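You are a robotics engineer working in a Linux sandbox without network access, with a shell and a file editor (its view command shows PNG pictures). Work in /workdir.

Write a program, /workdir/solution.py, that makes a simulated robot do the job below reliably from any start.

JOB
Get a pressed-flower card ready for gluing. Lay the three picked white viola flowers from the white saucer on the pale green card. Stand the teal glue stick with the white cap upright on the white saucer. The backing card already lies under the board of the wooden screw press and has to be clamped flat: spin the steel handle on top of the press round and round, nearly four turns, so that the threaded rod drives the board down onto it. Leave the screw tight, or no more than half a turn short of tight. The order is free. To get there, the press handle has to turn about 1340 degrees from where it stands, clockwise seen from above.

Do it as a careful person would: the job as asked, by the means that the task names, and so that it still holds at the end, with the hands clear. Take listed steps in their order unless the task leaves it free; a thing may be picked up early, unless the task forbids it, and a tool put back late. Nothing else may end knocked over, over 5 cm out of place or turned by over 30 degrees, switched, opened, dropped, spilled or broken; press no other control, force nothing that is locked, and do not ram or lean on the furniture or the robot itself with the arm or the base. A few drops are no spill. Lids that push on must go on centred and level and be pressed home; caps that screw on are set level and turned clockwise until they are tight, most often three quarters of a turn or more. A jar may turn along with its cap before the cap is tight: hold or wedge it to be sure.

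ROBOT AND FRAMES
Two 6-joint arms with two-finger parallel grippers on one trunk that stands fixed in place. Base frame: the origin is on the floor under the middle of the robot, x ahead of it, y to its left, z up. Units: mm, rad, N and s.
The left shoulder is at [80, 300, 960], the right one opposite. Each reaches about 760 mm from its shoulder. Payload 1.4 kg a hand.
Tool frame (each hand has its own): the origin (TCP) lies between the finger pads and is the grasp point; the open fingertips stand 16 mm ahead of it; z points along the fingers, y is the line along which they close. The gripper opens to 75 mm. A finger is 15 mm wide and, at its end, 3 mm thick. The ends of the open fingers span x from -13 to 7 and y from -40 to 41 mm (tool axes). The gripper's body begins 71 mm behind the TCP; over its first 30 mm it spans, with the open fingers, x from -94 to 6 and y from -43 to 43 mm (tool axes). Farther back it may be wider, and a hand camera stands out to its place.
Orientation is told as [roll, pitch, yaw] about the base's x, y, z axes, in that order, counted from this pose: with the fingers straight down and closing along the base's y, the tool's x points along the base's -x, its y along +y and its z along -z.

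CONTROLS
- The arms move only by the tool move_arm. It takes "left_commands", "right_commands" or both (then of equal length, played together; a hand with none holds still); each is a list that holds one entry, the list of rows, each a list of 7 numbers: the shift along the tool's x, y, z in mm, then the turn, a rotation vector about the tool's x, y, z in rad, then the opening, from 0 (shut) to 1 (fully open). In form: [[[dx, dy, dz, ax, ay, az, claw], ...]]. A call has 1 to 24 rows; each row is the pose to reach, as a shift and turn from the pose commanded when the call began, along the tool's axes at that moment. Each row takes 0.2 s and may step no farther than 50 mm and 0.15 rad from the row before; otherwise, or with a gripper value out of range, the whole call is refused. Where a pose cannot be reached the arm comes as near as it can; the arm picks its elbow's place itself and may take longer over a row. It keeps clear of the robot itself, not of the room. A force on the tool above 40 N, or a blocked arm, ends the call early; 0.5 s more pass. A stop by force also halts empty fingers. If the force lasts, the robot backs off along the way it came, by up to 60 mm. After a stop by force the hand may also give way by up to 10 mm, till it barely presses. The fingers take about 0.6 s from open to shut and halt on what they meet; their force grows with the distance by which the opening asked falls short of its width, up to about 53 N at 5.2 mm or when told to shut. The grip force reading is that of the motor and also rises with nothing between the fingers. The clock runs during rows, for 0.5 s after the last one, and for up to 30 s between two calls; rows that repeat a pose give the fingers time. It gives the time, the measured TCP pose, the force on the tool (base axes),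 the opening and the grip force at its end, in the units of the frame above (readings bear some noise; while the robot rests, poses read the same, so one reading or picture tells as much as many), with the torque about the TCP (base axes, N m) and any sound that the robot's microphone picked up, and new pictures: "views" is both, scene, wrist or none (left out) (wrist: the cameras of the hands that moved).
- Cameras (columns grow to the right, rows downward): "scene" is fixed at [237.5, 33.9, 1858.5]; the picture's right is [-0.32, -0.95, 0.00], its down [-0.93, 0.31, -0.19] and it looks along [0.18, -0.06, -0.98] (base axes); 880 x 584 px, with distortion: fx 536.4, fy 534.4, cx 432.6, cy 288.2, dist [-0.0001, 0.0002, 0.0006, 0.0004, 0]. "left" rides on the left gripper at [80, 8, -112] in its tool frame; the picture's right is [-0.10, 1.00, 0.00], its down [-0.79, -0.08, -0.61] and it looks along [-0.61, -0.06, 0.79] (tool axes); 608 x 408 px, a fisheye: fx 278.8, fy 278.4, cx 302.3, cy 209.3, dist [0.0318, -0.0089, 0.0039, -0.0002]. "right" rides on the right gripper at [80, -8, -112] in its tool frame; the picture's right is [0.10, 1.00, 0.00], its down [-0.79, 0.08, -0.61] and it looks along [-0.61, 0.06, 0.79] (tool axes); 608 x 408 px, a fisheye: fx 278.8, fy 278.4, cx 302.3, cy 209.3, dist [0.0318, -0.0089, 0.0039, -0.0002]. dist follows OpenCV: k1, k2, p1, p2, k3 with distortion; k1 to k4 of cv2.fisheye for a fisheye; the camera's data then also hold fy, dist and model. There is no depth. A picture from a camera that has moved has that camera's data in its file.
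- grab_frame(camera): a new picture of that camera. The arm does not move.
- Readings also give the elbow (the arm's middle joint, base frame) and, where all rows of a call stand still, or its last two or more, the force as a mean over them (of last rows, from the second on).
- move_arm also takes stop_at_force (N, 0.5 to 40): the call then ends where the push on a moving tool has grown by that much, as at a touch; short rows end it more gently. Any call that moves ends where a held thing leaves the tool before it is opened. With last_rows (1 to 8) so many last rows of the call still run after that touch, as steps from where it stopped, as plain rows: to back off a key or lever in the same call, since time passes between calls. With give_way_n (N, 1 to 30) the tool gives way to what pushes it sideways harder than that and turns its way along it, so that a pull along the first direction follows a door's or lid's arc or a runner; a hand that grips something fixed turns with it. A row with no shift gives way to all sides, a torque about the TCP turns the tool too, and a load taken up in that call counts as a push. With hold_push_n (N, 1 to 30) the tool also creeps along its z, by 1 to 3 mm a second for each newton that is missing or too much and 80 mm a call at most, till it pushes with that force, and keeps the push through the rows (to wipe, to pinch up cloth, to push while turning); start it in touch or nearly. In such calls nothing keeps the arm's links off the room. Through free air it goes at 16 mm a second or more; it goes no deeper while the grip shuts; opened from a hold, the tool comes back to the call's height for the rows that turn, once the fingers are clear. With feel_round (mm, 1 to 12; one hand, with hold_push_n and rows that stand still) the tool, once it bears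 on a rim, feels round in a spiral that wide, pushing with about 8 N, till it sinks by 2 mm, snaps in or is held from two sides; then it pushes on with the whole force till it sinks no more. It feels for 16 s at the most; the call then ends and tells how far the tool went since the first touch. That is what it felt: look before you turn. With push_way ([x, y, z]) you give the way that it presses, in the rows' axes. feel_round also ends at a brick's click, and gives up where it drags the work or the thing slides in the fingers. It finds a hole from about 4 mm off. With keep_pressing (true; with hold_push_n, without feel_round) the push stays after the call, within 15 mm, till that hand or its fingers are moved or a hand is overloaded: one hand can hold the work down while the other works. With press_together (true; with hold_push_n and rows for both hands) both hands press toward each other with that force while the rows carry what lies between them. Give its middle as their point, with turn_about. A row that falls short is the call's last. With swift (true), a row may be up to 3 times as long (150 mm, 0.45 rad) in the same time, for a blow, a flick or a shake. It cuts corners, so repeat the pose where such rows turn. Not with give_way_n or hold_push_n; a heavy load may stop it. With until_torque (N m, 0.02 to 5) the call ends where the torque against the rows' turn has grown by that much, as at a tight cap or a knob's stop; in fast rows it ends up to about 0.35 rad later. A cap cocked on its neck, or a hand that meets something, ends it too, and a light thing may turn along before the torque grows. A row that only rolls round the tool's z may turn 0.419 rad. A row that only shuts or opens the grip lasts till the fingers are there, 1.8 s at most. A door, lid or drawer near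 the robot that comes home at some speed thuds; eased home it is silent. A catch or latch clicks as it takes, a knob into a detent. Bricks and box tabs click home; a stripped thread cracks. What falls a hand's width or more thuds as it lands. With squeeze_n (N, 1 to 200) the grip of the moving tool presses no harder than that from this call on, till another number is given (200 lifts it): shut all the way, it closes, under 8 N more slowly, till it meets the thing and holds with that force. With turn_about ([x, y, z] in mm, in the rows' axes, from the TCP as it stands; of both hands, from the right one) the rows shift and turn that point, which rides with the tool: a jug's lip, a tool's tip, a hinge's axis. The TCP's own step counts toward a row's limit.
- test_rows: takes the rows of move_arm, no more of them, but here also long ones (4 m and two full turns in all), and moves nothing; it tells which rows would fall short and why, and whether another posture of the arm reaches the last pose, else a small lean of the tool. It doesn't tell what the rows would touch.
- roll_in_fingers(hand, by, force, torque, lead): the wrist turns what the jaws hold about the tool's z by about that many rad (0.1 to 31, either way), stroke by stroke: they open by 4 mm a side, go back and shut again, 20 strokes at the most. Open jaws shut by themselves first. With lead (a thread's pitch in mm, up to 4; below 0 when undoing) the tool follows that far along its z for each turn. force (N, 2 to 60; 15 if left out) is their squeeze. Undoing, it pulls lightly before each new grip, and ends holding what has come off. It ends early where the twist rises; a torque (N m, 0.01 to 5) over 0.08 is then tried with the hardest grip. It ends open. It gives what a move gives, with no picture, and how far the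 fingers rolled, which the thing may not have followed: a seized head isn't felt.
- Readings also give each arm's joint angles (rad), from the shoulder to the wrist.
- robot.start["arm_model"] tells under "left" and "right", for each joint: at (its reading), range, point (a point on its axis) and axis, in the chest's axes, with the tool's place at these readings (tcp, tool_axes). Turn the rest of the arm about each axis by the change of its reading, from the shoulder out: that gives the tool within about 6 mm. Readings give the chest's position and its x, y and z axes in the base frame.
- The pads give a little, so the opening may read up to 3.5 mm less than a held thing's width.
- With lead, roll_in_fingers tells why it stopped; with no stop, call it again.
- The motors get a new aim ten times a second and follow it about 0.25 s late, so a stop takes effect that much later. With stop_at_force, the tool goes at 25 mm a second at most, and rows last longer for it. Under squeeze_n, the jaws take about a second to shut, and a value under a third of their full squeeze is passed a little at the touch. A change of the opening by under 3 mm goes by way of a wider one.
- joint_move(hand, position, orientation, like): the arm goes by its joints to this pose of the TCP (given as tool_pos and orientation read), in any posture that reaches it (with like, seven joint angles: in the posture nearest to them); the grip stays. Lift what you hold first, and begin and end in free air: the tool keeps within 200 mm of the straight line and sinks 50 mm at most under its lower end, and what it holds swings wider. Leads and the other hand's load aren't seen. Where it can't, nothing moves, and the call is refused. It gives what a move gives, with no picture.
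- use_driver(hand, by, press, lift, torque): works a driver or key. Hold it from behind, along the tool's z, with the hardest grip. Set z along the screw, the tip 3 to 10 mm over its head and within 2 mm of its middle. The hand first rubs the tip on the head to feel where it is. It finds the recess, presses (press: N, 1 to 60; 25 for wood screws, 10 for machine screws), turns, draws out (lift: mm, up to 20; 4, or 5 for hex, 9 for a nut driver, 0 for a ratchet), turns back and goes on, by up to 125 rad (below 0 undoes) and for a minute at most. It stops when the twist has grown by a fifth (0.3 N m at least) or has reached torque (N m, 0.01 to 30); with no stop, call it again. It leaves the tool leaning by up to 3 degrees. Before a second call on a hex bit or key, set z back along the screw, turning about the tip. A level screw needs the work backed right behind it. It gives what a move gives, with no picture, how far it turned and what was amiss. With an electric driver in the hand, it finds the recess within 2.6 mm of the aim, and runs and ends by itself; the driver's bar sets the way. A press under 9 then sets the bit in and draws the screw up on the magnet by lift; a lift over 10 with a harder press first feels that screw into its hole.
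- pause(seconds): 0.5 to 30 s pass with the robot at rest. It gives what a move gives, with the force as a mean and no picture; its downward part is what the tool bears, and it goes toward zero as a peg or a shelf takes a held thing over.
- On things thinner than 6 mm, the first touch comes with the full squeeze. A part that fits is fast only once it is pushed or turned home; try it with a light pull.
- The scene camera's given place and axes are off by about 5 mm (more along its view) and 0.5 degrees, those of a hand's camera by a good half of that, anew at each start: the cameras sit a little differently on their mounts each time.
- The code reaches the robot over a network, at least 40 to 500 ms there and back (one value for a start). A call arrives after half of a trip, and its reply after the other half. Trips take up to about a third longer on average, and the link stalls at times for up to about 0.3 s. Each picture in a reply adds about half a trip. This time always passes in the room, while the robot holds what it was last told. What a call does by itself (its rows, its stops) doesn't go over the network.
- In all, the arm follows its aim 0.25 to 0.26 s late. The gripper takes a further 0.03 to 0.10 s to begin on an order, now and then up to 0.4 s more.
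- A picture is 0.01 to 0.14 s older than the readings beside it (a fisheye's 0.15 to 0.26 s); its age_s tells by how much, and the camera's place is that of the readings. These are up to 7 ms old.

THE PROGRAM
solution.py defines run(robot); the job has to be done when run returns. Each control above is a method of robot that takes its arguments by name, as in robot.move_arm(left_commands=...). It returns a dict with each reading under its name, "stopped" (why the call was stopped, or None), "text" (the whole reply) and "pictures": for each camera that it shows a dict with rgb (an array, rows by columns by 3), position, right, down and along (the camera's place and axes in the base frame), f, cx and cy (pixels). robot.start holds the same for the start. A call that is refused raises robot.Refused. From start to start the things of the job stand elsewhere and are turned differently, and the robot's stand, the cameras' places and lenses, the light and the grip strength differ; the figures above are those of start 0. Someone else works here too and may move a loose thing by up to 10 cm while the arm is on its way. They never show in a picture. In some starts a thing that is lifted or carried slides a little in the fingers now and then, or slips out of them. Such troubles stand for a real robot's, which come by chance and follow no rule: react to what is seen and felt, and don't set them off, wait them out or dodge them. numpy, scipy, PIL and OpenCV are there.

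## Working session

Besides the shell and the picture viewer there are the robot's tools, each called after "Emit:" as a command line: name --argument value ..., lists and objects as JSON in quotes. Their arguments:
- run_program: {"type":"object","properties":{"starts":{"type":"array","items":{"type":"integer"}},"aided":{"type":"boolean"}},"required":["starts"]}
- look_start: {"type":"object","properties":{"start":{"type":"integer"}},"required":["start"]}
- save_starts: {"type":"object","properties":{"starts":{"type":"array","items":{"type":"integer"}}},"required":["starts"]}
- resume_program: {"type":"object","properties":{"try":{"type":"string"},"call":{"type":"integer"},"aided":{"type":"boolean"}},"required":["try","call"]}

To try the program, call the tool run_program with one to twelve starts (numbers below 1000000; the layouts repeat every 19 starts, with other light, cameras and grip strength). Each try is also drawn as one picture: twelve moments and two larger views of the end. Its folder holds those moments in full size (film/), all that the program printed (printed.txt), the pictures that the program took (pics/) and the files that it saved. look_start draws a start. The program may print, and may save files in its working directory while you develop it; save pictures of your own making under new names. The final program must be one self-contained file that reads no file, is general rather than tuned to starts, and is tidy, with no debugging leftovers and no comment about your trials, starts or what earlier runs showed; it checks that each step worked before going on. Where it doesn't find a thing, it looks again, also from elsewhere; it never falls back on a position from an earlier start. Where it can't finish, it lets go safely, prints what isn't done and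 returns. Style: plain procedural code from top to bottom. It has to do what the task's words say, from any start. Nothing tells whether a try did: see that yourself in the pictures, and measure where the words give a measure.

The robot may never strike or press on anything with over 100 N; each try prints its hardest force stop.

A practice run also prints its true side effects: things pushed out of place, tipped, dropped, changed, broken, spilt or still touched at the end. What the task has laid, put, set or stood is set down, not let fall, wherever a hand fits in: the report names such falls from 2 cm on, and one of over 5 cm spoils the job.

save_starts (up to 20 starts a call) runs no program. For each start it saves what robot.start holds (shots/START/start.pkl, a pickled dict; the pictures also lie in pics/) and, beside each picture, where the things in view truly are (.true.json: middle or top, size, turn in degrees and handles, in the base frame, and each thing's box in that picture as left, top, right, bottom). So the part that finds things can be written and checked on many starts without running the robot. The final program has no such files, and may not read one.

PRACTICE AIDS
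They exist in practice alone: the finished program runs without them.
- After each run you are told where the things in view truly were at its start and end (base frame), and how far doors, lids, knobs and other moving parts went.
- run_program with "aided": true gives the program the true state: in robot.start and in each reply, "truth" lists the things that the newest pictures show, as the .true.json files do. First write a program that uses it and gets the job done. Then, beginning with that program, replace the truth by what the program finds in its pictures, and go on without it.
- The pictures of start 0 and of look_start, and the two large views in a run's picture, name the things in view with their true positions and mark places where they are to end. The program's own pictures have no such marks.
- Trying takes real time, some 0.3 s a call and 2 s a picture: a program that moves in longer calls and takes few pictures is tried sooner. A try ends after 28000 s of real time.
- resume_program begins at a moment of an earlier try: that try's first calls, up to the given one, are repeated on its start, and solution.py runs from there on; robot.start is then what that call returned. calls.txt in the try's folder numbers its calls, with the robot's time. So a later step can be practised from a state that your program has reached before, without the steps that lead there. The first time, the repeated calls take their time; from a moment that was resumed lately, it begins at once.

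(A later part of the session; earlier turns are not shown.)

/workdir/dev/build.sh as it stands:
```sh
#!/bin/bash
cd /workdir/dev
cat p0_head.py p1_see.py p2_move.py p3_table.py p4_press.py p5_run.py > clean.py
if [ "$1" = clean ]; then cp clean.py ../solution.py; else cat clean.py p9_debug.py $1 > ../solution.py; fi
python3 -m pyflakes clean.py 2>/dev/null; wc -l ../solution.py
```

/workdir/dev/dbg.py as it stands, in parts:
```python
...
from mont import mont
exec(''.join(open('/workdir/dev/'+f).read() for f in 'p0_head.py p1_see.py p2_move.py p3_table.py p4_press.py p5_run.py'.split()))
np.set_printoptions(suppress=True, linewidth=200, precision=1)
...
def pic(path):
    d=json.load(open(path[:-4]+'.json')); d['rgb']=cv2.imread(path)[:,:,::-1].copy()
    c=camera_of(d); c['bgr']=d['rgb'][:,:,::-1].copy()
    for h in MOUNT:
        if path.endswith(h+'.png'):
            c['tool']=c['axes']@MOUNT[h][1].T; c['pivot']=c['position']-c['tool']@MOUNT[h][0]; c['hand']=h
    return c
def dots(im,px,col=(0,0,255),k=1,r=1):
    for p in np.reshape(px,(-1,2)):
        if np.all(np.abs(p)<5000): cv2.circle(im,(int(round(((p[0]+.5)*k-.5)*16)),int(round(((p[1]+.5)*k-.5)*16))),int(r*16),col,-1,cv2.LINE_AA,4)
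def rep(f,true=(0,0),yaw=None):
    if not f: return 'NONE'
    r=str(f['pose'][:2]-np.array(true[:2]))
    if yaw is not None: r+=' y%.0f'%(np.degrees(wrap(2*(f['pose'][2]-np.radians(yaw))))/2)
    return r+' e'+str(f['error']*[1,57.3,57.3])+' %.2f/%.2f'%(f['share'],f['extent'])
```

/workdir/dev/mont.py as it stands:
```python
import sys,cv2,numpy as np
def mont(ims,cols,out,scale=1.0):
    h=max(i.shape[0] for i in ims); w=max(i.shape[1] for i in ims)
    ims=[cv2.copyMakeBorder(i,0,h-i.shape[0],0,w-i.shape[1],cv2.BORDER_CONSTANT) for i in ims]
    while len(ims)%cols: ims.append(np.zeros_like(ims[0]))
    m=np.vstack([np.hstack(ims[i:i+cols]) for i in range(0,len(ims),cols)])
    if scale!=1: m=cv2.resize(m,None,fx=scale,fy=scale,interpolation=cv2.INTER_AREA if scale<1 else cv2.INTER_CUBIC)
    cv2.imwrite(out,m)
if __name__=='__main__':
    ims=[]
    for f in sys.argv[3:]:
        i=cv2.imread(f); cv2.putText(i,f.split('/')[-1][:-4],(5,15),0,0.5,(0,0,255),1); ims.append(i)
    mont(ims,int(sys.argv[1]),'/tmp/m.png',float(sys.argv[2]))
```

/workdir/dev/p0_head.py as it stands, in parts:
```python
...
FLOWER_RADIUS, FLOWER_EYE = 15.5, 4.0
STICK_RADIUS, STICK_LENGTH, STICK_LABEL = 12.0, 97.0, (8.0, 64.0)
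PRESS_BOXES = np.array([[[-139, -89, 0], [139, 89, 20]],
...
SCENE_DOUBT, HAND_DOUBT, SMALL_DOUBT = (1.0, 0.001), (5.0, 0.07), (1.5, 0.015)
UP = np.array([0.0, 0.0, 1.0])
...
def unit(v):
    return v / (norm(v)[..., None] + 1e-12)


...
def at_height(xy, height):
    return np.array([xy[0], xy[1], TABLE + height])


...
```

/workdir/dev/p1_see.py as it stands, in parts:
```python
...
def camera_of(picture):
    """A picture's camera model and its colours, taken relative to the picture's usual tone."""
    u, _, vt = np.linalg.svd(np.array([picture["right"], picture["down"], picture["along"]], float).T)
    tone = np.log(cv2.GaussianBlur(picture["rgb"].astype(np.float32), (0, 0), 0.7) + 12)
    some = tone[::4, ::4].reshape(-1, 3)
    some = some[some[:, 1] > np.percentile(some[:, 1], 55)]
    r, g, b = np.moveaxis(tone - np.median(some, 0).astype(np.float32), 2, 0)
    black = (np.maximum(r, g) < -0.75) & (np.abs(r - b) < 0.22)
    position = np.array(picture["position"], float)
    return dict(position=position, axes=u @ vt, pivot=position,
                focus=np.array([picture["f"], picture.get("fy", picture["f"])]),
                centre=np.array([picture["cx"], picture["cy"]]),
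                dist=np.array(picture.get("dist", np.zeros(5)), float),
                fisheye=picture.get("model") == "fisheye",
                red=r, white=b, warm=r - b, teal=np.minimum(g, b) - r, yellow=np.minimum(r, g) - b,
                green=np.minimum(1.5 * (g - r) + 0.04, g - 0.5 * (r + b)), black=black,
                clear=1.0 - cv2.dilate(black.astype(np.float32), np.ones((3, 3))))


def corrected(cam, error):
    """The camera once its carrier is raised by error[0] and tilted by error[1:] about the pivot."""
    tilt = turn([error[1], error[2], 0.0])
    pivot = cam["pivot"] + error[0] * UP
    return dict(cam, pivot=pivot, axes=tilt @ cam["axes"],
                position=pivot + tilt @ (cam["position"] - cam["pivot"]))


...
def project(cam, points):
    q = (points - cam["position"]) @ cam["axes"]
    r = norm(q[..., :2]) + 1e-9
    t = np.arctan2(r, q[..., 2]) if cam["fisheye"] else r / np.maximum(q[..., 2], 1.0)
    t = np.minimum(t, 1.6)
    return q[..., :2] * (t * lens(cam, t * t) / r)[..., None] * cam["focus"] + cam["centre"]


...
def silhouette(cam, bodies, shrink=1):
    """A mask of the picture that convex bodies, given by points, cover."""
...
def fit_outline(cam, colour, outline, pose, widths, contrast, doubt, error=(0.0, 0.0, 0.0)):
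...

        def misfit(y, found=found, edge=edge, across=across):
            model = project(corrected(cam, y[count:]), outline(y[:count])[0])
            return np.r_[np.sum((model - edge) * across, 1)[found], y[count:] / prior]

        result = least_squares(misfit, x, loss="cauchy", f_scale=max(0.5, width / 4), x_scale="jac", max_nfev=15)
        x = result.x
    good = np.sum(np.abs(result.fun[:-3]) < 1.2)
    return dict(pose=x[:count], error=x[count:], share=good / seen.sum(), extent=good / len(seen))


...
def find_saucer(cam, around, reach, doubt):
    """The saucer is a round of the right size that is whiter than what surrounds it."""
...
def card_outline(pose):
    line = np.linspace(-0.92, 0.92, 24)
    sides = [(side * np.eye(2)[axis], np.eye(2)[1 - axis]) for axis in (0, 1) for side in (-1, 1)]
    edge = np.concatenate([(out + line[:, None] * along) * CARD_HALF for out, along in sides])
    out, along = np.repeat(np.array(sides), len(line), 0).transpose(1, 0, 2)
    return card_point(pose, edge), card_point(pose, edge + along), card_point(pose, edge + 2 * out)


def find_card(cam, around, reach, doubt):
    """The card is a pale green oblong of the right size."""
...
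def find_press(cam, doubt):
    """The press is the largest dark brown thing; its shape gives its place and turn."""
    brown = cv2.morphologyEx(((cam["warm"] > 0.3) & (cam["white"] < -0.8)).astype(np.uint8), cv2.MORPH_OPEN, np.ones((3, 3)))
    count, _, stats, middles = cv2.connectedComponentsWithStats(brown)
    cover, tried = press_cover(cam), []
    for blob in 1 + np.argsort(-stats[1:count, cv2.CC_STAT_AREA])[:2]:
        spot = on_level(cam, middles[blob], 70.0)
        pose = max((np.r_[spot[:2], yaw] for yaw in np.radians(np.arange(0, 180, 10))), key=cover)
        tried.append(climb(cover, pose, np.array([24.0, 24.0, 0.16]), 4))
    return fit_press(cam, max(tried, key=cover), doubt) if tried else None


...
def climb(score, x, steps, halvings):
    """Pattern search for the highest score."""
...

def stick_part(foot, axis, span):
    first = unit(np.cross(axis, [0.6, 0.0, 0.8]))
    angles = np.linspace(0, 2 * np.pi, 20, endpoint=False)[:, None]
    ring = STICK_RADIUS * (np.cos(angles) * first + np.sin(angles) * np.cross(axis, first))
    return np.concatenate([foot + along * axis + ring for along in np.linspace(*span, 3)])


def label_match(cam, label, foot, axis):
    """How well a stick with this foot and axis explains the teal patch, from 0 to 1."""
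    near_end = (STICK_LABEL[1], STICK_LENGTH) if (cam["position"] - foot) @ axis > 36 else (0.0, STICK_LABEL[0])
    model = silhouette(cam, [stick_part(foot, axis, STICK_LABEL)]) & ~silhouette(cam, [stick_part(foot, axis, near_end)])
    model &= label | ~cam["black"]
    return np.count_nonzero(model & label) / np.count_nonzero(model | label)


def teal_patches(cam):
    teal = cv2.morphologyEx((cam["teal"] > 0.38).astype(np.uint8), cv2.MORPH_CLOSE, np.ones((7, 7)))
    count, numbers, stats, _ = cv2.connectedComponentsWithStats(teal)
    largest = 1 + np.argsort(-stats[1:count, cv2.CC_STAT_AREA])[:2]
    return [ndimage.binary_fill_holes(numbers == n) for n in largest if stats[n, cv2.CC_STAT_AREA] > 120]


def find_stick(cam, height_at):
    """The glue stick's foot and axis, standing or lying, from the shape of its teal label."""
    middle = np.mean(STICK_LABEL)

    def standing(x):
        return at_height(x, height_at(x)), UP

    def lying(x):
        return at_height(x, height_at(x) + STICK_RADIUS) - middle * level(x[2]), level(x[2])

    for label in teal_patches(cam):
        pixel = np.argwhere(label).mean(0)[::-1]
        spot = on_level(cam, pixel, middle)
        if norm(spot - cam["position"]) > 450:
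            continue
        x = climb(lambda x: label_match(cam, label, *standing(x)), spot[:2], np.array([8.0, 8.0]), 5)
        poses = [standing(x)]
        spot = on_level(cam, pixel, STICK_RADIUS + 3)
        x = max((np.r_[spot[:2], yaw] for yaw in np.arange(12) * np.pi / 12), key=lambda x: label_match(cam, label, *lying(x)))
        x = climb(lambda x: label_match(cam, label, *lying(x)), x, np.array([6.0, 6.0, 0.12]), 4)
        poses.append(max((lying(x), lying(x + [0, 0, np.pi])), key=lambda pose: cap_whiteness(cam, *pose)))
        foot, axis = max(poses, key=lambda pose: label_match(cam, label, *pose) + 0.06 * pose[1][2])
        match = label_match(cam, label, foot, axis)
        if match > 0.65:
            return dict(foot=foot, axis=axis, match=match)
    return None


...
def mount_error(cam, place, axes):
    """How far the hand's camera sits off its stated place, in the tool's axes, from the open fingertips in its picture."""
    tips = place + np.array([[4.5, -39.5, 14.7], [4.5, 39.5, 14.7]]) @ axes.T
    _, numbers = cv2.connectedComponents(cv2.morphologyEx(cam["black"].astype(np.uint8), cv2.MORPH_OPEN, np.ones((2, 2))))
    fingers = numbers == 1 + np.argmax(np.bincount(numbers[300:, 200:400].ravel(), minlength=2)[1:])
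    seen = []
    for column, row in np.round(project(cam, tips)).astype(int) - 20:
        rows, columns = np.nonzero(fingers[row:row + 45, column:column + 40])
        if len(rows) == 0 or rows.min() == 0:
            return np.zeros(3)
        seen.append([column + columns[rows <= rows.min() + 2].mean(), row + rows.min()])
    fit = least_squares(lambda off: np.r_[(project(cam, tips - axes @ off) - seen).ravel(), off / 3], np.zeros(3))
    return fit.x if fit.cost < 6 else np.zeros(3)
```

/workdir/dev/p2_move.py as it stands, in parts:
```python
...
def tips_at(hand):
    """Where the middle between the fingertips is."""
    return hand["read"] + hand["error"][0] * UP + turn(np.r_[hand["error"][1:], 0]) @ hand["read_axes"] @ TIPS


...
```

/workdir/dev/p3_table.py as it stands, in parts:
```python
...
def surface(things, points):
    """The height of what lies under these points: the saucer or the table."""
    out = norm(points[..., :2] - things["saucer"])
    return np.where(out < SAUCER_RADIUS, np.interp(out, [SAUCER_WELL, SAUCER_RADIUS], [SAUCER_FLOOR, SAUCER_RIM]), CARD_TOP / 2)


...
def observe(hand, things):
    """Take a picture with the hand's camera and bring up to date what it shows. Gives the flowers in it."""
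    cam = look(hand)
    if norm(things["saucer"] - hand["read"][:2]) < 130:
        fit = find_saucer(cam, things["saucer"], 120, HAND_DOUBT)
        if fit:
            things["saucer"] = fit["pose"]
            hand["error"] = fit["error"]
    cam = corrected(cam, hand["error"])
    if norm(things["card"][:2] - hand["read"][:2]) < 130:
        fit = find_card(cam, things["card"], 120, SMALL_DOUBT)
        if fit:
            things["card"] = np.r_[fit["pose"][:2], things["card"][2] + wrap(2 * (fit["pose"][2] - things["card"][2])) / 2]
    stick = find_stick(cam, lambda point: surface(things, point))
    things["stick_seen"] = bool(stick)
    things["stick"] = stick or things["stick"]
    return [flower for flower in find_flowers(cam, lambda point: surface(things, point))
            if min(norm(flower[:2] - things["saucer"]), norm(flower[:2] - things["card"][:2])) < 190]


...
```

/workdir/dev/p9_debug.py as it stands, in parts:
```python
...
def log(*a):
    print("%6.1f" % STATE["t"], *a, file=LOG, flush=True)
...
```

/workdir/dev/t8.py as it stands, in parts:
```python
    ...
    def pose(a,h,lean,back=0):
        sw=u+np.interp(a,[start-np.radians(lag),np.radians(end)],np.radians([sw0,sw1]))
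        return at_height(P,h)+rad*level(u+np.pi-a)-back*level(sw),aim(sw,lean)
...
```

View /tmp/m.png

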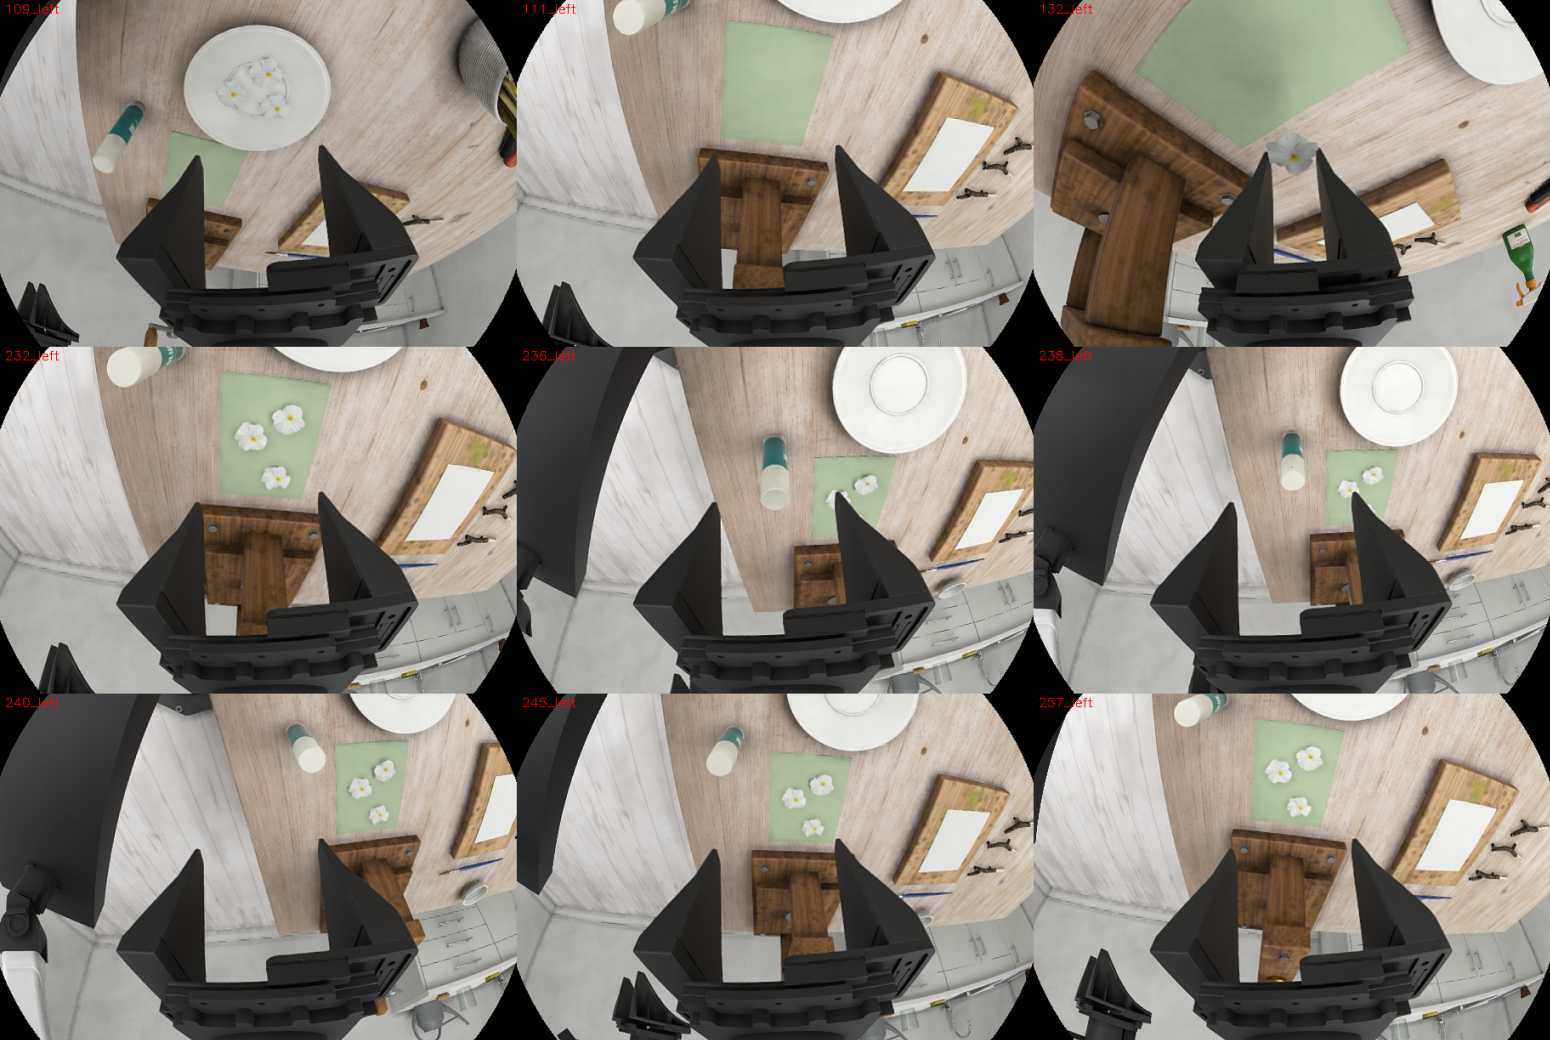

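```bash
cd /workdir/dev; cat > t15.py <<'EOF'
import dbg
from dbg import *
E=np.array([-3.3,-0.031,-0.017]); ims=[]
for n in (111,245,257):
    c=pic(f'/workdir/runs/007_start0/pics/{n}_left.png'); c['position']=c['position']+c['tool']@[0,-1.8,1]
    v=corrected(c,E)
    im=cv2.cvtColor(np.clip(c['green']*800+60,0,255).astype(np.uint8),cv2.COLOR_GRAY2BGR)
    f=find_card(v,np.array([455,53.]),120,SMALL_DOUBT); print(rep(f,[450,47],135))
    dots(im,project(v,card_outline(np.array([449,45,2.35]))[0]))
    if f: dots(im,project(corrected(v,f['error']),card_outline(f['pose'])[0]),(255,0,0))
    ims.append(im)
for n in (109,236,238):
    c=pic(f'/workdir/runs/007_start0/pics/{n}_left.png'); c['position']=c['position']+c['tool']@[0,-1.8,1]
    v=corrected(c,E); label=teal_patches(v)[0]; foot=np.array([311,43,760.]); k=5
    im=cv2.resize(c['bgr'],None,fx=k,fy=k,interpolation=cv2.INTER_CUBIC)
    for z,col in ((0,(0,0,255)),(STICK_LABEL[0],(255,0,0)),(STICK_LABEL[1],(255,0,0)),(97,(0,0,255))): dots(im,project(v,stick_part(foot,UP,(z,z))),col,k=k,r=1.5)
    cs,_=cv2.findContours(cv2.resize(label.astype(np.uint8),None,fx=k,fy=k,interpolation=0),0,1); cv2.drawContours(im,cs,-1,(0,255,255),1)
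    p=project(v,foot+50*UP).astype(int); im=cv2.copyMakeBorder(im,400,400,400,400,0)
    ims.append(im[400+p[1]*k-280:400+p[1]*k+280,400+p[0]*k-300:400+p[0]*k+300])
mont(ims,3,'/tmp/m.png',0.85)
EOF
python3 t15.py
```

```text
[-25.3  16.4] y-0 e[-6.4  8.1 11.9] 0.70/0.67
[-31.   24.8] y-1 e[ 7.4  9.  11. ] 0.84/0.80
[ 3.1 46.4] y-2 e[-14.2  16.   -0.2] 0.60/0.58
```

View /tmp/m.png

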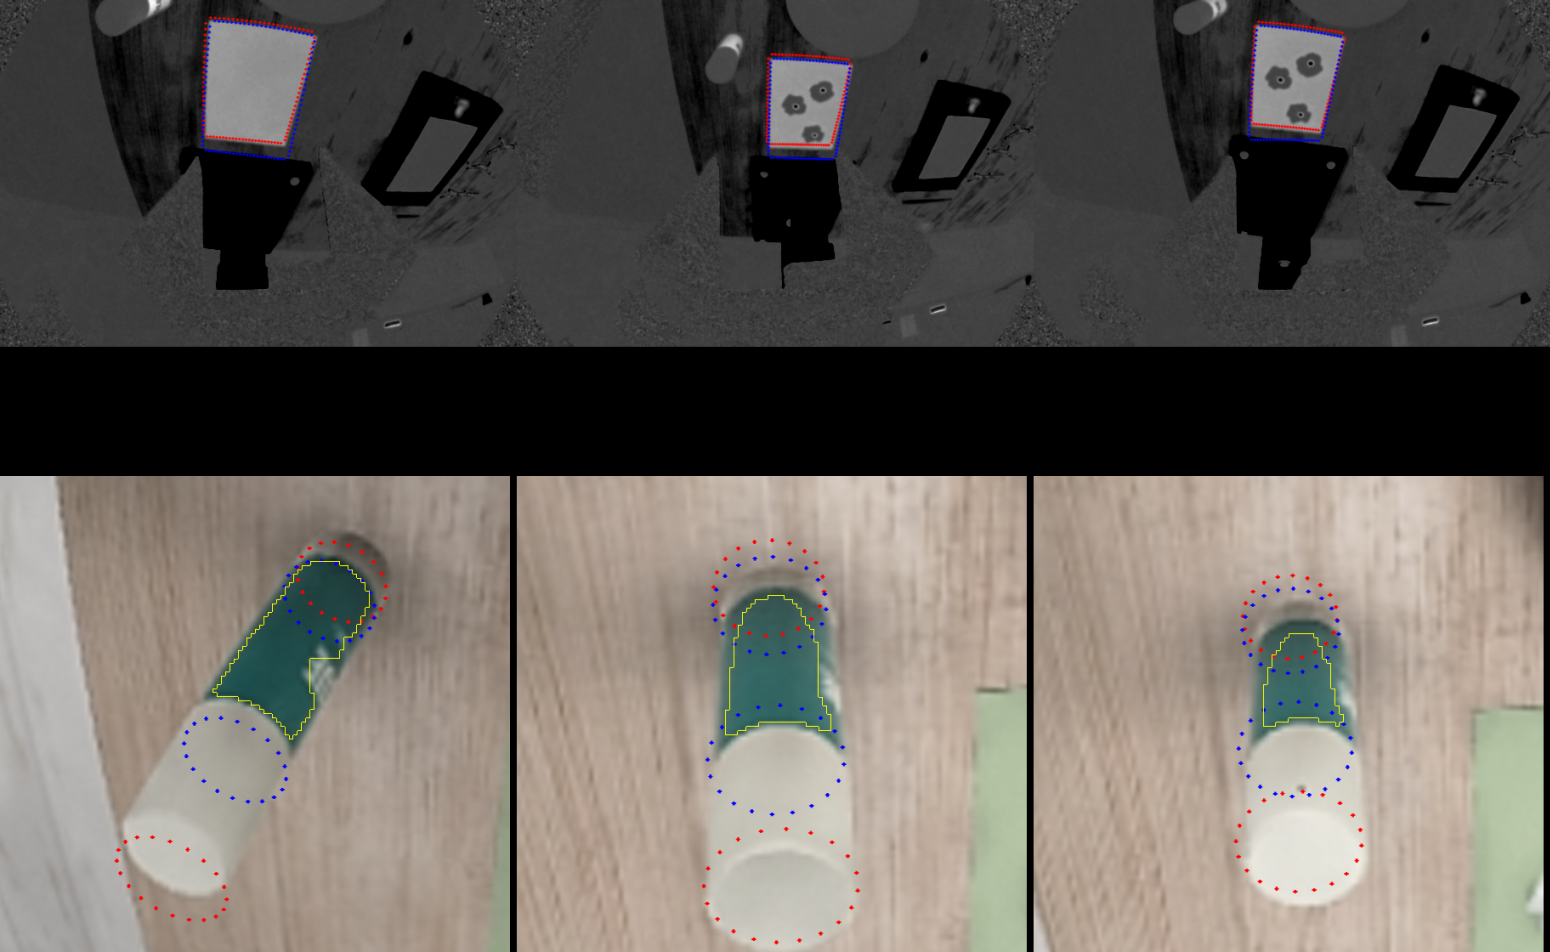

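```bash
cd /workdir/dev; python3 - <<'EOF'
s=open('p1_see.py').read()
s=s.replace('green=np.minimum(1.5 * (g - r) + 0.04, g - 0.5 * (r + b)), black=black,','green=np.clip(np.minimum(1.5 * (g - r) + 0.04, g - 0.5 * (r + b)), 0.02, 0.16), black=black,')
old=s[s.index('        def misfit(y, found'):s.index('    return dict(pose=x[:count]')]
s=s.replace(old,'''        def misfit(y, found=found, edge=edge, across=across, scale=max(0.5, width / 4)):
            model = project(corrected(cam, y[count:]), outline(y[:count])[0])
            return np.r_[np.arctan(np.sum((model - edge) * across, 1)[found] / scale), y[count:] / prior]

        result = least_squares(misfit, x, x_scale="jac", max_nfev=15)
        x = result.x
    good = np.sum(np.abs(result.fun[:-3]) < 1.1)
''')
a=s.index('def stick_part'); b=s.index('def find_stick')
s=s[:a]+'''def label_match(cam, patch, foot, axis):
    """How well the label of a stick with this foot and axis fits a teal patch, from 0 to 1."""
    side = unit(np.cross(axis, cam["position"] - foot))
    angles = np.linspace(0, np.pi, 11)[:, None]
    arc = STICK_RADIUS * (np.cos(angles) * side + np.sin(angles) * np.cross(side, axis))
    model = silhouette(cam, [np.concatenate([foot + along * axis + arc for along in np.linspace(*STICK_LABEL, 3)])])
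    model &= patch | ~cam["black"]
    return np.count_nonzero(model & patch) / np.count_nonzero(model | patch)


def teal_patches(cam):
    """The outlines of the largest teal things, filled in over the lettering."""
    core = cv2.dilate((cam["teal"] > 0.35).astype(np.uint8), np.ones((7, 7)))
    count, numbers, stats, _ = cv2.connectedComponentsWithStats(core)
    patches = []
    for number in 1 + np.argsort(-stats[1:count, cv2.CC_STAT_AREA])[:2]:
        teal = cv2.morphologyEx(((numbers == number) & (cam["teal"] > 0.18) & ~cam["black"]).astype(np.uint8), cv2.MORPH_OPEN, np.ones((2, 2)))
        if teal.sum() > 120:
            patches.append((cv2.fillConvexPoly(teal, cv2.convexHull(cv2.findNonZero(teal)), 1) > 0) & ~cam["black"])
    return patches


'''+s[b:]
s=s.replace('for label in teal_patches','for patch in teal_patches').replace('np.argwhere(label)','np.argwhere(patch)').replace('label_match(cam, label,','label_match(cam, patch,')
s=s.replace("cv2.MORPH_OPEN, np.ones((2, 2)))\n        if teal","cv2.MORPH_OPEN, np.ones((3, 3)))\n        if teal")
open('p1_see.py','w').write(s)
EOF
cat > t16.py <<'EOF'
import dbg
from dbg import *
E=np.array([-3.3,-0.031,-0.017]); cams=[]
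for f in sorted(glob.glob('/workdir/runs/007_start0/pics/*_left.png')):
    c=pic(f); c['position']=c['position']+c['tool']@[0,-1.8,1]
    fs=find_saucer(c,np.array([356,184.]),120,HAND_DOUBT)
    v=corrected(c,fs['error'] if fs else E)
    fc=find_card(v,np.array([455,53.]),120,SMALL_DOUBT); st=find_stick(v,lambda p:0.5)
    print(f[-12:],'S',rep(fs,[354,184]),'C',rep(fc,[450,47],135),st and (st['foot'],st['axis'],'%.2f'%st['match']))
    if st: cams.append((v,teal_patches(v)[0],st['foot']))
def sc(x):
    dbg.STICK_RADIUS=x[0]; dbg.STICK_LABEL=(x[1],x[2]); tot=[]
    for v,p,foot in cams[::2]:
        y=climb(lambda y:label_match(v,p,at_height(y,0),UP),foot[:2],np.array([2.,2]),3); tot.append((label_match(v,p,at_height(y,0),UP),*y))
    return np.array(tot)
for x in ([12,8,64],[12,10,64],[12,12,64],[12,10,62],[12,12,62],[11,10,62],[11.5,10,62],[11,12,62],[11,12,64],[11,10,60],[11.5,12,60]):
    t=sc(x); print(x,'%.3f'%t[:,0].mean(),t[:,1:].mean(0),t[:,1:].std(0))
EOF
python3 t16.py; python3 t4.py | cut -c1-150 | awk 'NR%4==0'
```

```text
000_left.png S [-3.9  2.6] e[ 0.8 -1.2 -1.2] 1.00/0.83 C [-8.7 -4.8] y-1 e[ 0.4 -1.   0.4] 1.00/1.00 (array([302.2,  64. , 772.5]), array([-0., -1.,  0.]), '0.85')
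109_left.png S [2.4 0.2] e[-3.  -1.9 -1.1] 1.00/0.97 C [-2.9 -6.5] y-1 e[ 2.3 -1.   1.1] 1.00/0.80 (array([304.5,  65.4, 772.5]), array([ 0.3, -1. ,  0. ]), '0.85')
111_left.png S NONE C [ 1.7 -3. ] y-1 e[2.7 0.2 0.9] 1.00/1.00 None
113_left.png S [3.3 1.4] e[-3.4 -1.7 -1. ] 1.00/0.99 C [-1.2 -4.1] y-1 e[ 2.8 -0.7  0.9] 1.00/0.76 (array([305. ,  67.5, 772.5]), array([ 0.3, -1. ,  0. ]), '0.82')
117_left.png S [1.6 0.5] e[-1.5 -2.8 -0.9] 1.00/0.72 C [-1.7 -1.3] y-0 e[2.7 0.6 0.8] 1.00/1.00 (array([304.2,  54.1, 760.5]), array([0., 0., 1.]), '0.76')
132_left.png S NONE C [-0.3 -2.5] y-1 e[2.4 0.1 0.8] 1.00/0.70 None
155_left.png S NONE C [ 1.3 -3.3] y-1 e[2.2 0.3 1. ] 1.00/1.00 None
157_left.png S [3.2 1.4] e[-3.6 -1.9 -1. ] 1.00/0.97 C [-0.7 -3.2] y-1 e[ 3.  -0.3  0.7] 1.00/0.76 (array([305. ,  67.4, 772.5]), array([ 0.3, -1. ,  0. ]), '0.80')
161_left.png S [ 1.6 -1.6] e[-2.3 -0.9 -0.1] 1.00/0.78 C [-4.  -6.4] y-1 e[ 1.1 -1.1  0.4] 1.00/0.71 (array([308. ,  41.1, 760.5]), array([0., 0., 1.]), '0.87')
177_left.png S [ 4.6 -1.4] e[-1.6 -2.7  0.5] 1.00/0.39 C [-0.4 -3.3] y-1 e[ 0.5  1.  -0.2] 1.00/0.78 (array([310.9,  43. , 760.5]), array([0., 0., 1.]), '0.75')
193_left.png S NONE C [-0.1 -5.9] y-1 e[2.4 0.3 1. ] 1.00/1.00 None
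195_left.png S [5.4 1.1] e[-3.7 -1.9 -1.1] 1.00/0.96 C [-3.1 -7.9] y-0 e[ 2.8 -0.9  1.2] 1.00/0.77 (array([305.9,  67.2, 772.5]), array([ 0.3, -1. ,  0. ]), '0.81')
199_left.png S [2.8 0.4] e[-2.  -1.7 -0.7] 1.00/0.76 C [  0.9 -12.9] y-1 e[ 0.  -0.2  0.2] 0.77/0.31 (array([308.4,  41.9, 760.5]), array([0., 0., 1.]), '0.84')
216_left.png S NONE C [-1.5 -8.5] y-1 e[2.  0.1 1.4] 0.97/0.81 (array([313.3,  44.6, 760.5]), array([0., 0., 1.]), '0.75')
232_left.png S NONE C [ 2.3 -2.7] y-0 e[2.1 0.4 1.1] 1.00/1.00 None
234_left.png S [4.3 1.5] e[-3.5 -1.8 -1.1] 1.00/0.95 C [-2.9 -6.9] y-0 e[ 2.7 -1.   1.1] 1.00/0.77 (array([306.1,  67.5, 772.5]), array([ 0.3, -1. ,  0. ]), '0.83')
236_left.png S [ 6.5 -4.5] e[-4.2 -1.7  0.2] 1.00/0.53 C [ 1.7 -8.1] y-1 e[ 1.4  0.5 -0.2] 1.00/0.82 None
238_left.png S [ 8.3 -5. ] e[-4.4 -1.9 -0.2] 1.00/0.59 C [ 2.8 -7.7] y-1 e[1.3 0.8 0. ] 1.00/0.85 None
240_left.png S NONE C [ 5.  -8.1] y-1 e[0.4 0.8 1.3] 1.00/1.00 None
243_left.png S [ 7.5 -6.2] e[-5.2 -1.4  0.5] 1.00/0.76 C [ 4. -9.] y-1 e[ 1.   0.8 -0.4] 1.00/0.81 None
245_left.png S [ 8.8 -4. ] e[-1.2 -2.9 -0.3] 1.00/0.42 C [ 2.4 -4.4] y-0 e[1.3 1.3 0.7] 1.00/0.98 None
247_left.png S [5.2 2.2] e[-3.6 -1.8 -0.9] 1.00/0.98 C [-0.7 -3.6] y-0 e[ 3.1 -0.2  0.4] 1.00/0.83 (array([308.8,  52.1, 760.5]), array([0., 0., 1.]), '0.67')
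249_left.png S [ 7.8 -3. ] e[-4.  -2.2 -1. ] 1.00/0.82 C [ 0.5 -6.2] y-1 e[2.9 0.7 0.6] 1.00/1.00 None
251_left.png S [4.2 0.5] e[-5.1 -1.8 -0.5] 1.00/0.78 C [ 0.1 -4.6] y-0 e[2.8 0.  0. ] 0.95/0.95 (array([313.5,  43.8, 760.5]), array([0., 0., 1.]), '0.80')
253_left.png S [ 6.7 -4.1] e[-4.1 -1.8  0.2] 1.00/0.54 C [ 1.8 -8. ] y-1 e[ 1.5  0.4 -0.1] 1.00/0.83 None
255_left.png S [9.1 5.4] e[-0.7 -1.2 -2.3] 1.00/0.65 C [-2.4 -2.9] y-0 e[ 2.2 -0.8  1.9] 1.00/0.95 None
257_left.png S NONE C [ 1.2 -4.2] y-1 e[3.6 0.5 0.8] 1.00/1.00 None
260_left.png S NONE C [ 5.2 -5.6] y-0 e[2.3 0.4 0.5] 1.00/0.73 None
262_left.png S [10.5 -3.9] e[-1.5 -2.7 -0.6] 1.00/0.48 C [ 2.8 -4.5] y-0 e[0.8 1.3 0.9] 1.00/0.91 None
264_left.png S NONE C [ 2.6 -3.6] y0 e[ 3.3 -0.5  0.9] 1.00/0.67 None
[12, 8, 64] 0.755 [308.7  49.9] [3.  6.1]
[12, 10, 64] 0.768 [308.2  50.8] [2.9 5.8]
[12, 12, 64] 0.784 [307.9  50.5] [2.7 5. ]
[12, 10, 62] 0.802 [309.2  47.4] [2.8 4. ]
[12, 12, 62] 0.813 [308.1  50.1] [2.7 4. ]
[11, 10, 62] 0.864 [308.4  49.4] [2.5 4. ]
[11.5, 10, 62] 0.832 [308.8  49.4] [2.5 4.2]
[11, 12, 62] 0.884 [308.   50.4] [2.3 3.7]
[11, 12, 64] 0.846 [307.8  52.1] [2.4 5. ]
[11, 10, 60] 0.896 [308.4  48.4] [2.5 3.1]
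[11.5, 12, 60] 0.885 [308.6  48.8] [2.5 2.6]
3 S [-3.9  8.6] 1.00/0.77 C [-3.4 10.4] y0 0.89/0.89 P [-0.5 12.9] y2 0.56/0.28 F 3 3 0.5s
7 S [11.3  4.8] 1.00/0.78 C [11.2  7. ] y0 0.68/0.68 P [8.7 6.7] y0 0.75/0.38 F 3 3 0.7s
11 S [ 0.3 -6.5] 1.00/0.73 C [ 3.1 -6.3] y-0 1.00/1.00 P [ 3.1 -5.5] y0 0.83/0.59 F 3 3 0.5s
15 S [-1.9  0.9] 1.00/1.00 C [-1.1 -0.6] y-0 1.00/1.00 P [-2.7 -2.1] y-0 0.97/0.86 F 3 3 0.5s
19 S [-0.4  5.5] 1.00/0.87 C [0.1 5.9] y0 1.00/1.00 P [-0.1  6.1] y0 0.77/0.55 F 3 3 0.5s
23 S [ 4.  -3.2] 1.00/0.79 C [ 4.9 -2.9] y-1 1.00/1.00 P [ 2.9 -3.5] y-0 0.96/0.71 F 3 3 0.6s
27 S [-0.9  4.4] 1.00/0.83 C [0.2 5.8] y0 1.00/1.00 P [-0.   5.6] y0 0.91/0.58 F 3 3 0.6s
31 S [-3.3 -4.2] 1.00/0.93 C [-1.7 -4. ] y-0 1.00/1.00 P [-0.9 -4.2] y0 0.77/0.59 F 3 3 0.5s
35 S [0.2 8.9] 0.78/0.63 C [1.4 7.7] y0 1.00/1.00 P [1.6 7.2] y0 0.75/0.52 F 3 3 0.6s
```

```bash
cd /workdir/dev; cat > t17.py <<'EOF'
import dbg
from dbg import *
cams=[]
for f in sorted(glob.glob('/workdir/runs/007_start0/pics/*_left.png')):
    c=pic(f); c['position']=c['position']+c['tool']@[0,-1.8,1]
    fs=find_saucer(c,np.array([356,184.]),120,HAND_DOUBT)
    if not fs: continue
    v=corrected(c,fs['error']+[2,0,0]); p=teal_patches(v)
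    if p: cams.append((v,p[0],np.array([313,42.]),f[-12:-9]))
def sc(x):
    dbg.STICK_RADIUS=x[0]; dbg.STICK_LABEL=(x[1],x[2]); tot=[]
    for v,p,foot,n in cams:
        y=climb(lambda y:label_match(v,p,at_height(y,0),UP),foot[:2],np.array([4.,4]),4); tot.append((label_match(v,p,at_height(y,0),UP),*y))
    return np.array(tot)
x=climb(lambda x:sc(x)[:,0].mean(),np.array([11,12,58.]),np.array([.5,2,2]),2); print(x)
for t,c in zip(sc(x),cams): print(c[3],'%.2f'%t[0],t[1:],c[1].sum())
EOF
python3 t17.py
```

```text
[10.8 14.  56. ]
000 0.89 [303.  48.] 956
109 0.94 [309.   46.5] 950
113 0.96 [310.5  47. ] 921
117 0.74 [309.5  45.5] 140
157 0.95 [310.5  47.5] 914
161 0.87 [309.   45.5] 1303
177 0.88 [311.  43.] 3433
195 0.94 [311.   46.5] 950
199 0.86 [308.  43.] 1257
234 0.95 [310.   47.5] 924
236 0.91 [311.   42.5] 856
238 0.82 [313.  41.] 517
243 0.91 [313.5  39. ] 549
247 0.97 [310.5  49. ] 616
249 0.86 [312.  45.] 541
251 0.95 [310.5  46. ] 383
253 0.90 [311.5  42. ] 835
255 0.92 [315.   53.5] 633
262 0.38 [315.  48.] 232
```

```bash
cd /workdir/dev; python3 - <<'EOF'
s=open('p0_head.py').read()
s=s.replace('STICK_RADIUS, STICK_LENGTH, STICK_LABEL = 12.0, 97.0, (8.0, 64.0)','STICK_RADIUS, STICK_LENGTH, STICK_LABEL = 12.0, 95.0, (14.0, 56.0)')
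open('p0_head.py','w').write(s)
s=open('p1_see.py').read()
s=s.replace('arc = STICK_RADIUS * (','arc = (STICK_RADIUS - 1) * (')
s=s.replace('def find_stick(cam, height_at):','def find_stick(cam, height_at, last_axis):')
s=s.replace('+ 0.06 * pose[1][2])','+ 0.07 * abs(pose[1] @ last_axis))')
open('p1_see.py','w').write(s)
s=open('p3_table.py').read()
s=s.replace('stick = find_stick(cam, lambda point: surface(things, point))','stick = find_stick(cam, lambda point: surface(things, point), things["stick"]["axis"] if things["stick"] else UP)')
open('p3_table.py','w').write(s)
EOF
cat > e4.py <<'EOF'
def tighten_press(hand, press): return 0.0
EOF
cat >> p9_debug.py <<'EOF'
_send = send
def send(hand, orders, step=25.0, rest=0, **o):
    r = _send(hand, orders, step, rest, **o)
    log("    send", hand["name"][0], "cmd", hand["place"].round(1), "off", (hand["read"] - hand["place"]).round(1), "tips", tips_at(hand).round(1), "F", hand["force"], "w", hand["width"])
    return r
EOF
./build.sh e4.py
```

```text
1092 ../solution.py
```

Emit:
run_program --starts '[0,1]' --aided true

```text
start 0: the program ran to its end; ended at 206 s after 145 calls; force stops 0; side effects: none; picture: runs/008_start0/film.png
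truly, at the start (base frame, mm): picked viola flower middle [336.0, 202.0, 769.0], turned 135.0 degrees; green mount board top [450.0, 47.0, 761.0], turned -47.0 degrees; picked viola flower middle [343.0, 159.0, 769.0], turned 135.0 degrees; picked viola flower middle [378.0, 194.0, 769.0], turned 135.0 degrees; glue stick middle [311.0, 42.0, 802.0], turned 135.0 degrees; saucer middle [354.0, 184.0, 770.0], turned 135.0 degrees; press handle middle [613.0, -103.0, 981.0], turned to 1080.0 degrees (shut 0.0, open 2520.0); pencil with a grey lead middle [383.0, 424.0, 833.0], turned -87.0 degrees; pencil with a brown lead middle [369.0, 425.0, 834.0], turned -121.0 degrees; eight-b graphite pencil middle [351.0, 434.0, 842.0], turned -95.0 degrees; pencil with a green lead middle [416.0, 440.0, 838.0], turned 18.0 degrees; charcoal pencil middle [344.0, 440.0, 847.0], turned 57.0 degrees; pencil with a violet lead middle [425.0, 456.0, 842.0], turned -23.0 degrees; pencil with a slate grey lead middle [345.0, 453.0, 844.0], turned -122.0 degrees; pencil with a yellow lead middle [361.0, 447.0, 821.0], turned -99.0 degrees; four-b graphite pencil middle [337.0, 453.0, 844.0], turned -159.0 degrees
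truly, at the end (base frame, mm): picked viola flower middle [438.0, 30.0, 764.0], turned 136.0 degrees; green mount board top [447.0, 44.0, 761.0], turned -47.0 degrees; picked viola flower middle [435.0, 78.0, 764.0], turned -149.0 degrees; picked viola flower middle [482.0, 30.0, 764.0], turned 68.0 degrees; glue stick middle [358.0, 184.0, 808.0], turned 159.0 degrees; saucer middle [354.0, 184.0, 770.0], turned 136.0 degrees; press handle middle [613.0, -103.0, 981.0], turned to 1080.0 degrees (shut 0.0, open 2520.0); glue stick cap middle [358.0, 184.0, 847.0], turned 159.0 degrees; pencil with a grey lead middle [383.0, 424.0, 833.0], turned -87.0 degrees; charcoal pencil middle [344.0, 440.0, 847.0], turned 57.0 degrees; pencil with a brown lead middle [369.0, 425.0, 834.0], turned -121.0 degrees; eight-b graphite pencil middle [351.0, 434.0, 842.0], turned -95.0 degrees; pencil with a green lead middle [416.0, 440.0, 838.0], turned 18.0 degrees; pencil with a violet lead middle [425.0, 456.0, 842.0], turned -23.0 degrees; pencil with a sky blue lead middle [428.0, 464.0, 843.0], turned -4.0 degrees; pencil with a yellow lead middle [361.0, 447.0, 821.0], turned -99.0 degrees
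truly, parts that move: press handle turns from 0 (shut) to 2520 (open) degrees: 1080 at the start, 1080 to 1080 on the way, 1080 at the end; press platen slides from 0 (shut) to 70 (open) mm: 30 at the start, 30 to 30 on the way, 30 at the end
0.0 True True

start 1: the program ran to its end; ended at 328 s after 260 calls; force stops 0; side effects: bloom saucer was pushed out of place; picture: runs/008_start1/film.png
truly, at the start (base frame, mm): picked viola flower middle [407.0, 202.0, 769.0], turned 135.0 degrees; green mount board top [512.0, -14.0, 761.0], turned -132.0 degrees; picked viola flower middle [414.0, 159.0, 769.0], turned 135.0 degrees; picked viola flower middle [449.0, 194.0, 769.0], turned 135.0 degrees; glue stick middle [382.0, 42.0, 802.0], turned 135.0 degrees; saucer middle [424.0, 184.0, 770.0], turned 135.0 degrees; press handle middle [683.0, -103.0, 981.0], turned to 1080.0 degrees (shut 0.0, open 2520.0); charcoal pencil middle [414.0, 440.0, 847.0], turned 57.0 degrees; pencil with a brown lead middle [440.0, 425.0, 834.0], turned -121.0 degrees; eight-b graphite pencil middle [422.0, 434.0, 842.0], turned -95.0 degrees; pencil with a grey lead middle [453.0, 424.0, 833.0], turned -87.0 degrees; four-b graphite pencil middle [408.0, 453.0, 844.0], turned -159.0 degrees; pencil with a slate grey lead middle [416.0, 453.0, 844.0], turned -122.0 degrees; ebony graphite pencil middle [405.0, 461.0, 850.0], turned -171.0 degrees; pencil with a yellow lead middle [432.0, 447.0, 821.0], turned -99.0 degrees; two-b graphite pencil middle [405.0, 469.0, 847.0], turned 1.0 degrees
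truly, at the end (base frame, mm): picked viola flower middle [491.0, 7.0, 764.0], turned 112.0 degrees; green mount board top [509.0, -9.0, 761.0], turned -132.0 degrees; picked viola flower middle [553.0, 0.0, 764.0], turned -155.0 degrees; picked viola flower middle [496.0, -49.0, 764.0], turned 92.0 degrees; glue stick middle [465.0, 343.0, 808.0], turned 169.0 degrees; saucer middle [468.0, 339.0, 770.0], turned 151.0 degrees; press handle middle [683.0, -103.0, 981.0], turned to 1080.0 degrees (shut 0.0, open 2520.0); glue stick cap middle [465.0, 343.0, 847.0], turned 169.0 degrees; charcoal pencil middle [414.0, 440.0, 847.0], turned 57.0 degrees; eight-b graphite pencil middle [422.0, 434.0, 842.0], turned -95.0 degrees; pencil with a brown lead middle [440.0, 425.0, 834.0], turned -121.0 degrees; pencil with a grey lead middle [453.0, 424.0, 833.0], turned -87.0 degrees; four-b graphite pencil middle [408.0, 453.0, 844.0], turned -159.0 degrees; pencil with a slate grey lead middle [416.0, 453.0, 844.0], turned -122.0 degrees; ebony graphite pencil middle [405.0, 461.0, 850.0], turned -171.0 degrees; two-b graphite pencil middle [405.0, 469.0, 847.0], turned 1.0 degrees
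truly, parts that move: press handle turns from 0 (shut) to 2520 (open) degrees: 1080 at the start, 1080 to 1080 on the way, 1080 at the end; press platen slides from 0 (shut) to 70 (open) mm: 30 at the start, 30 to 30 on the way, 30 at the end
0.0 True True
```

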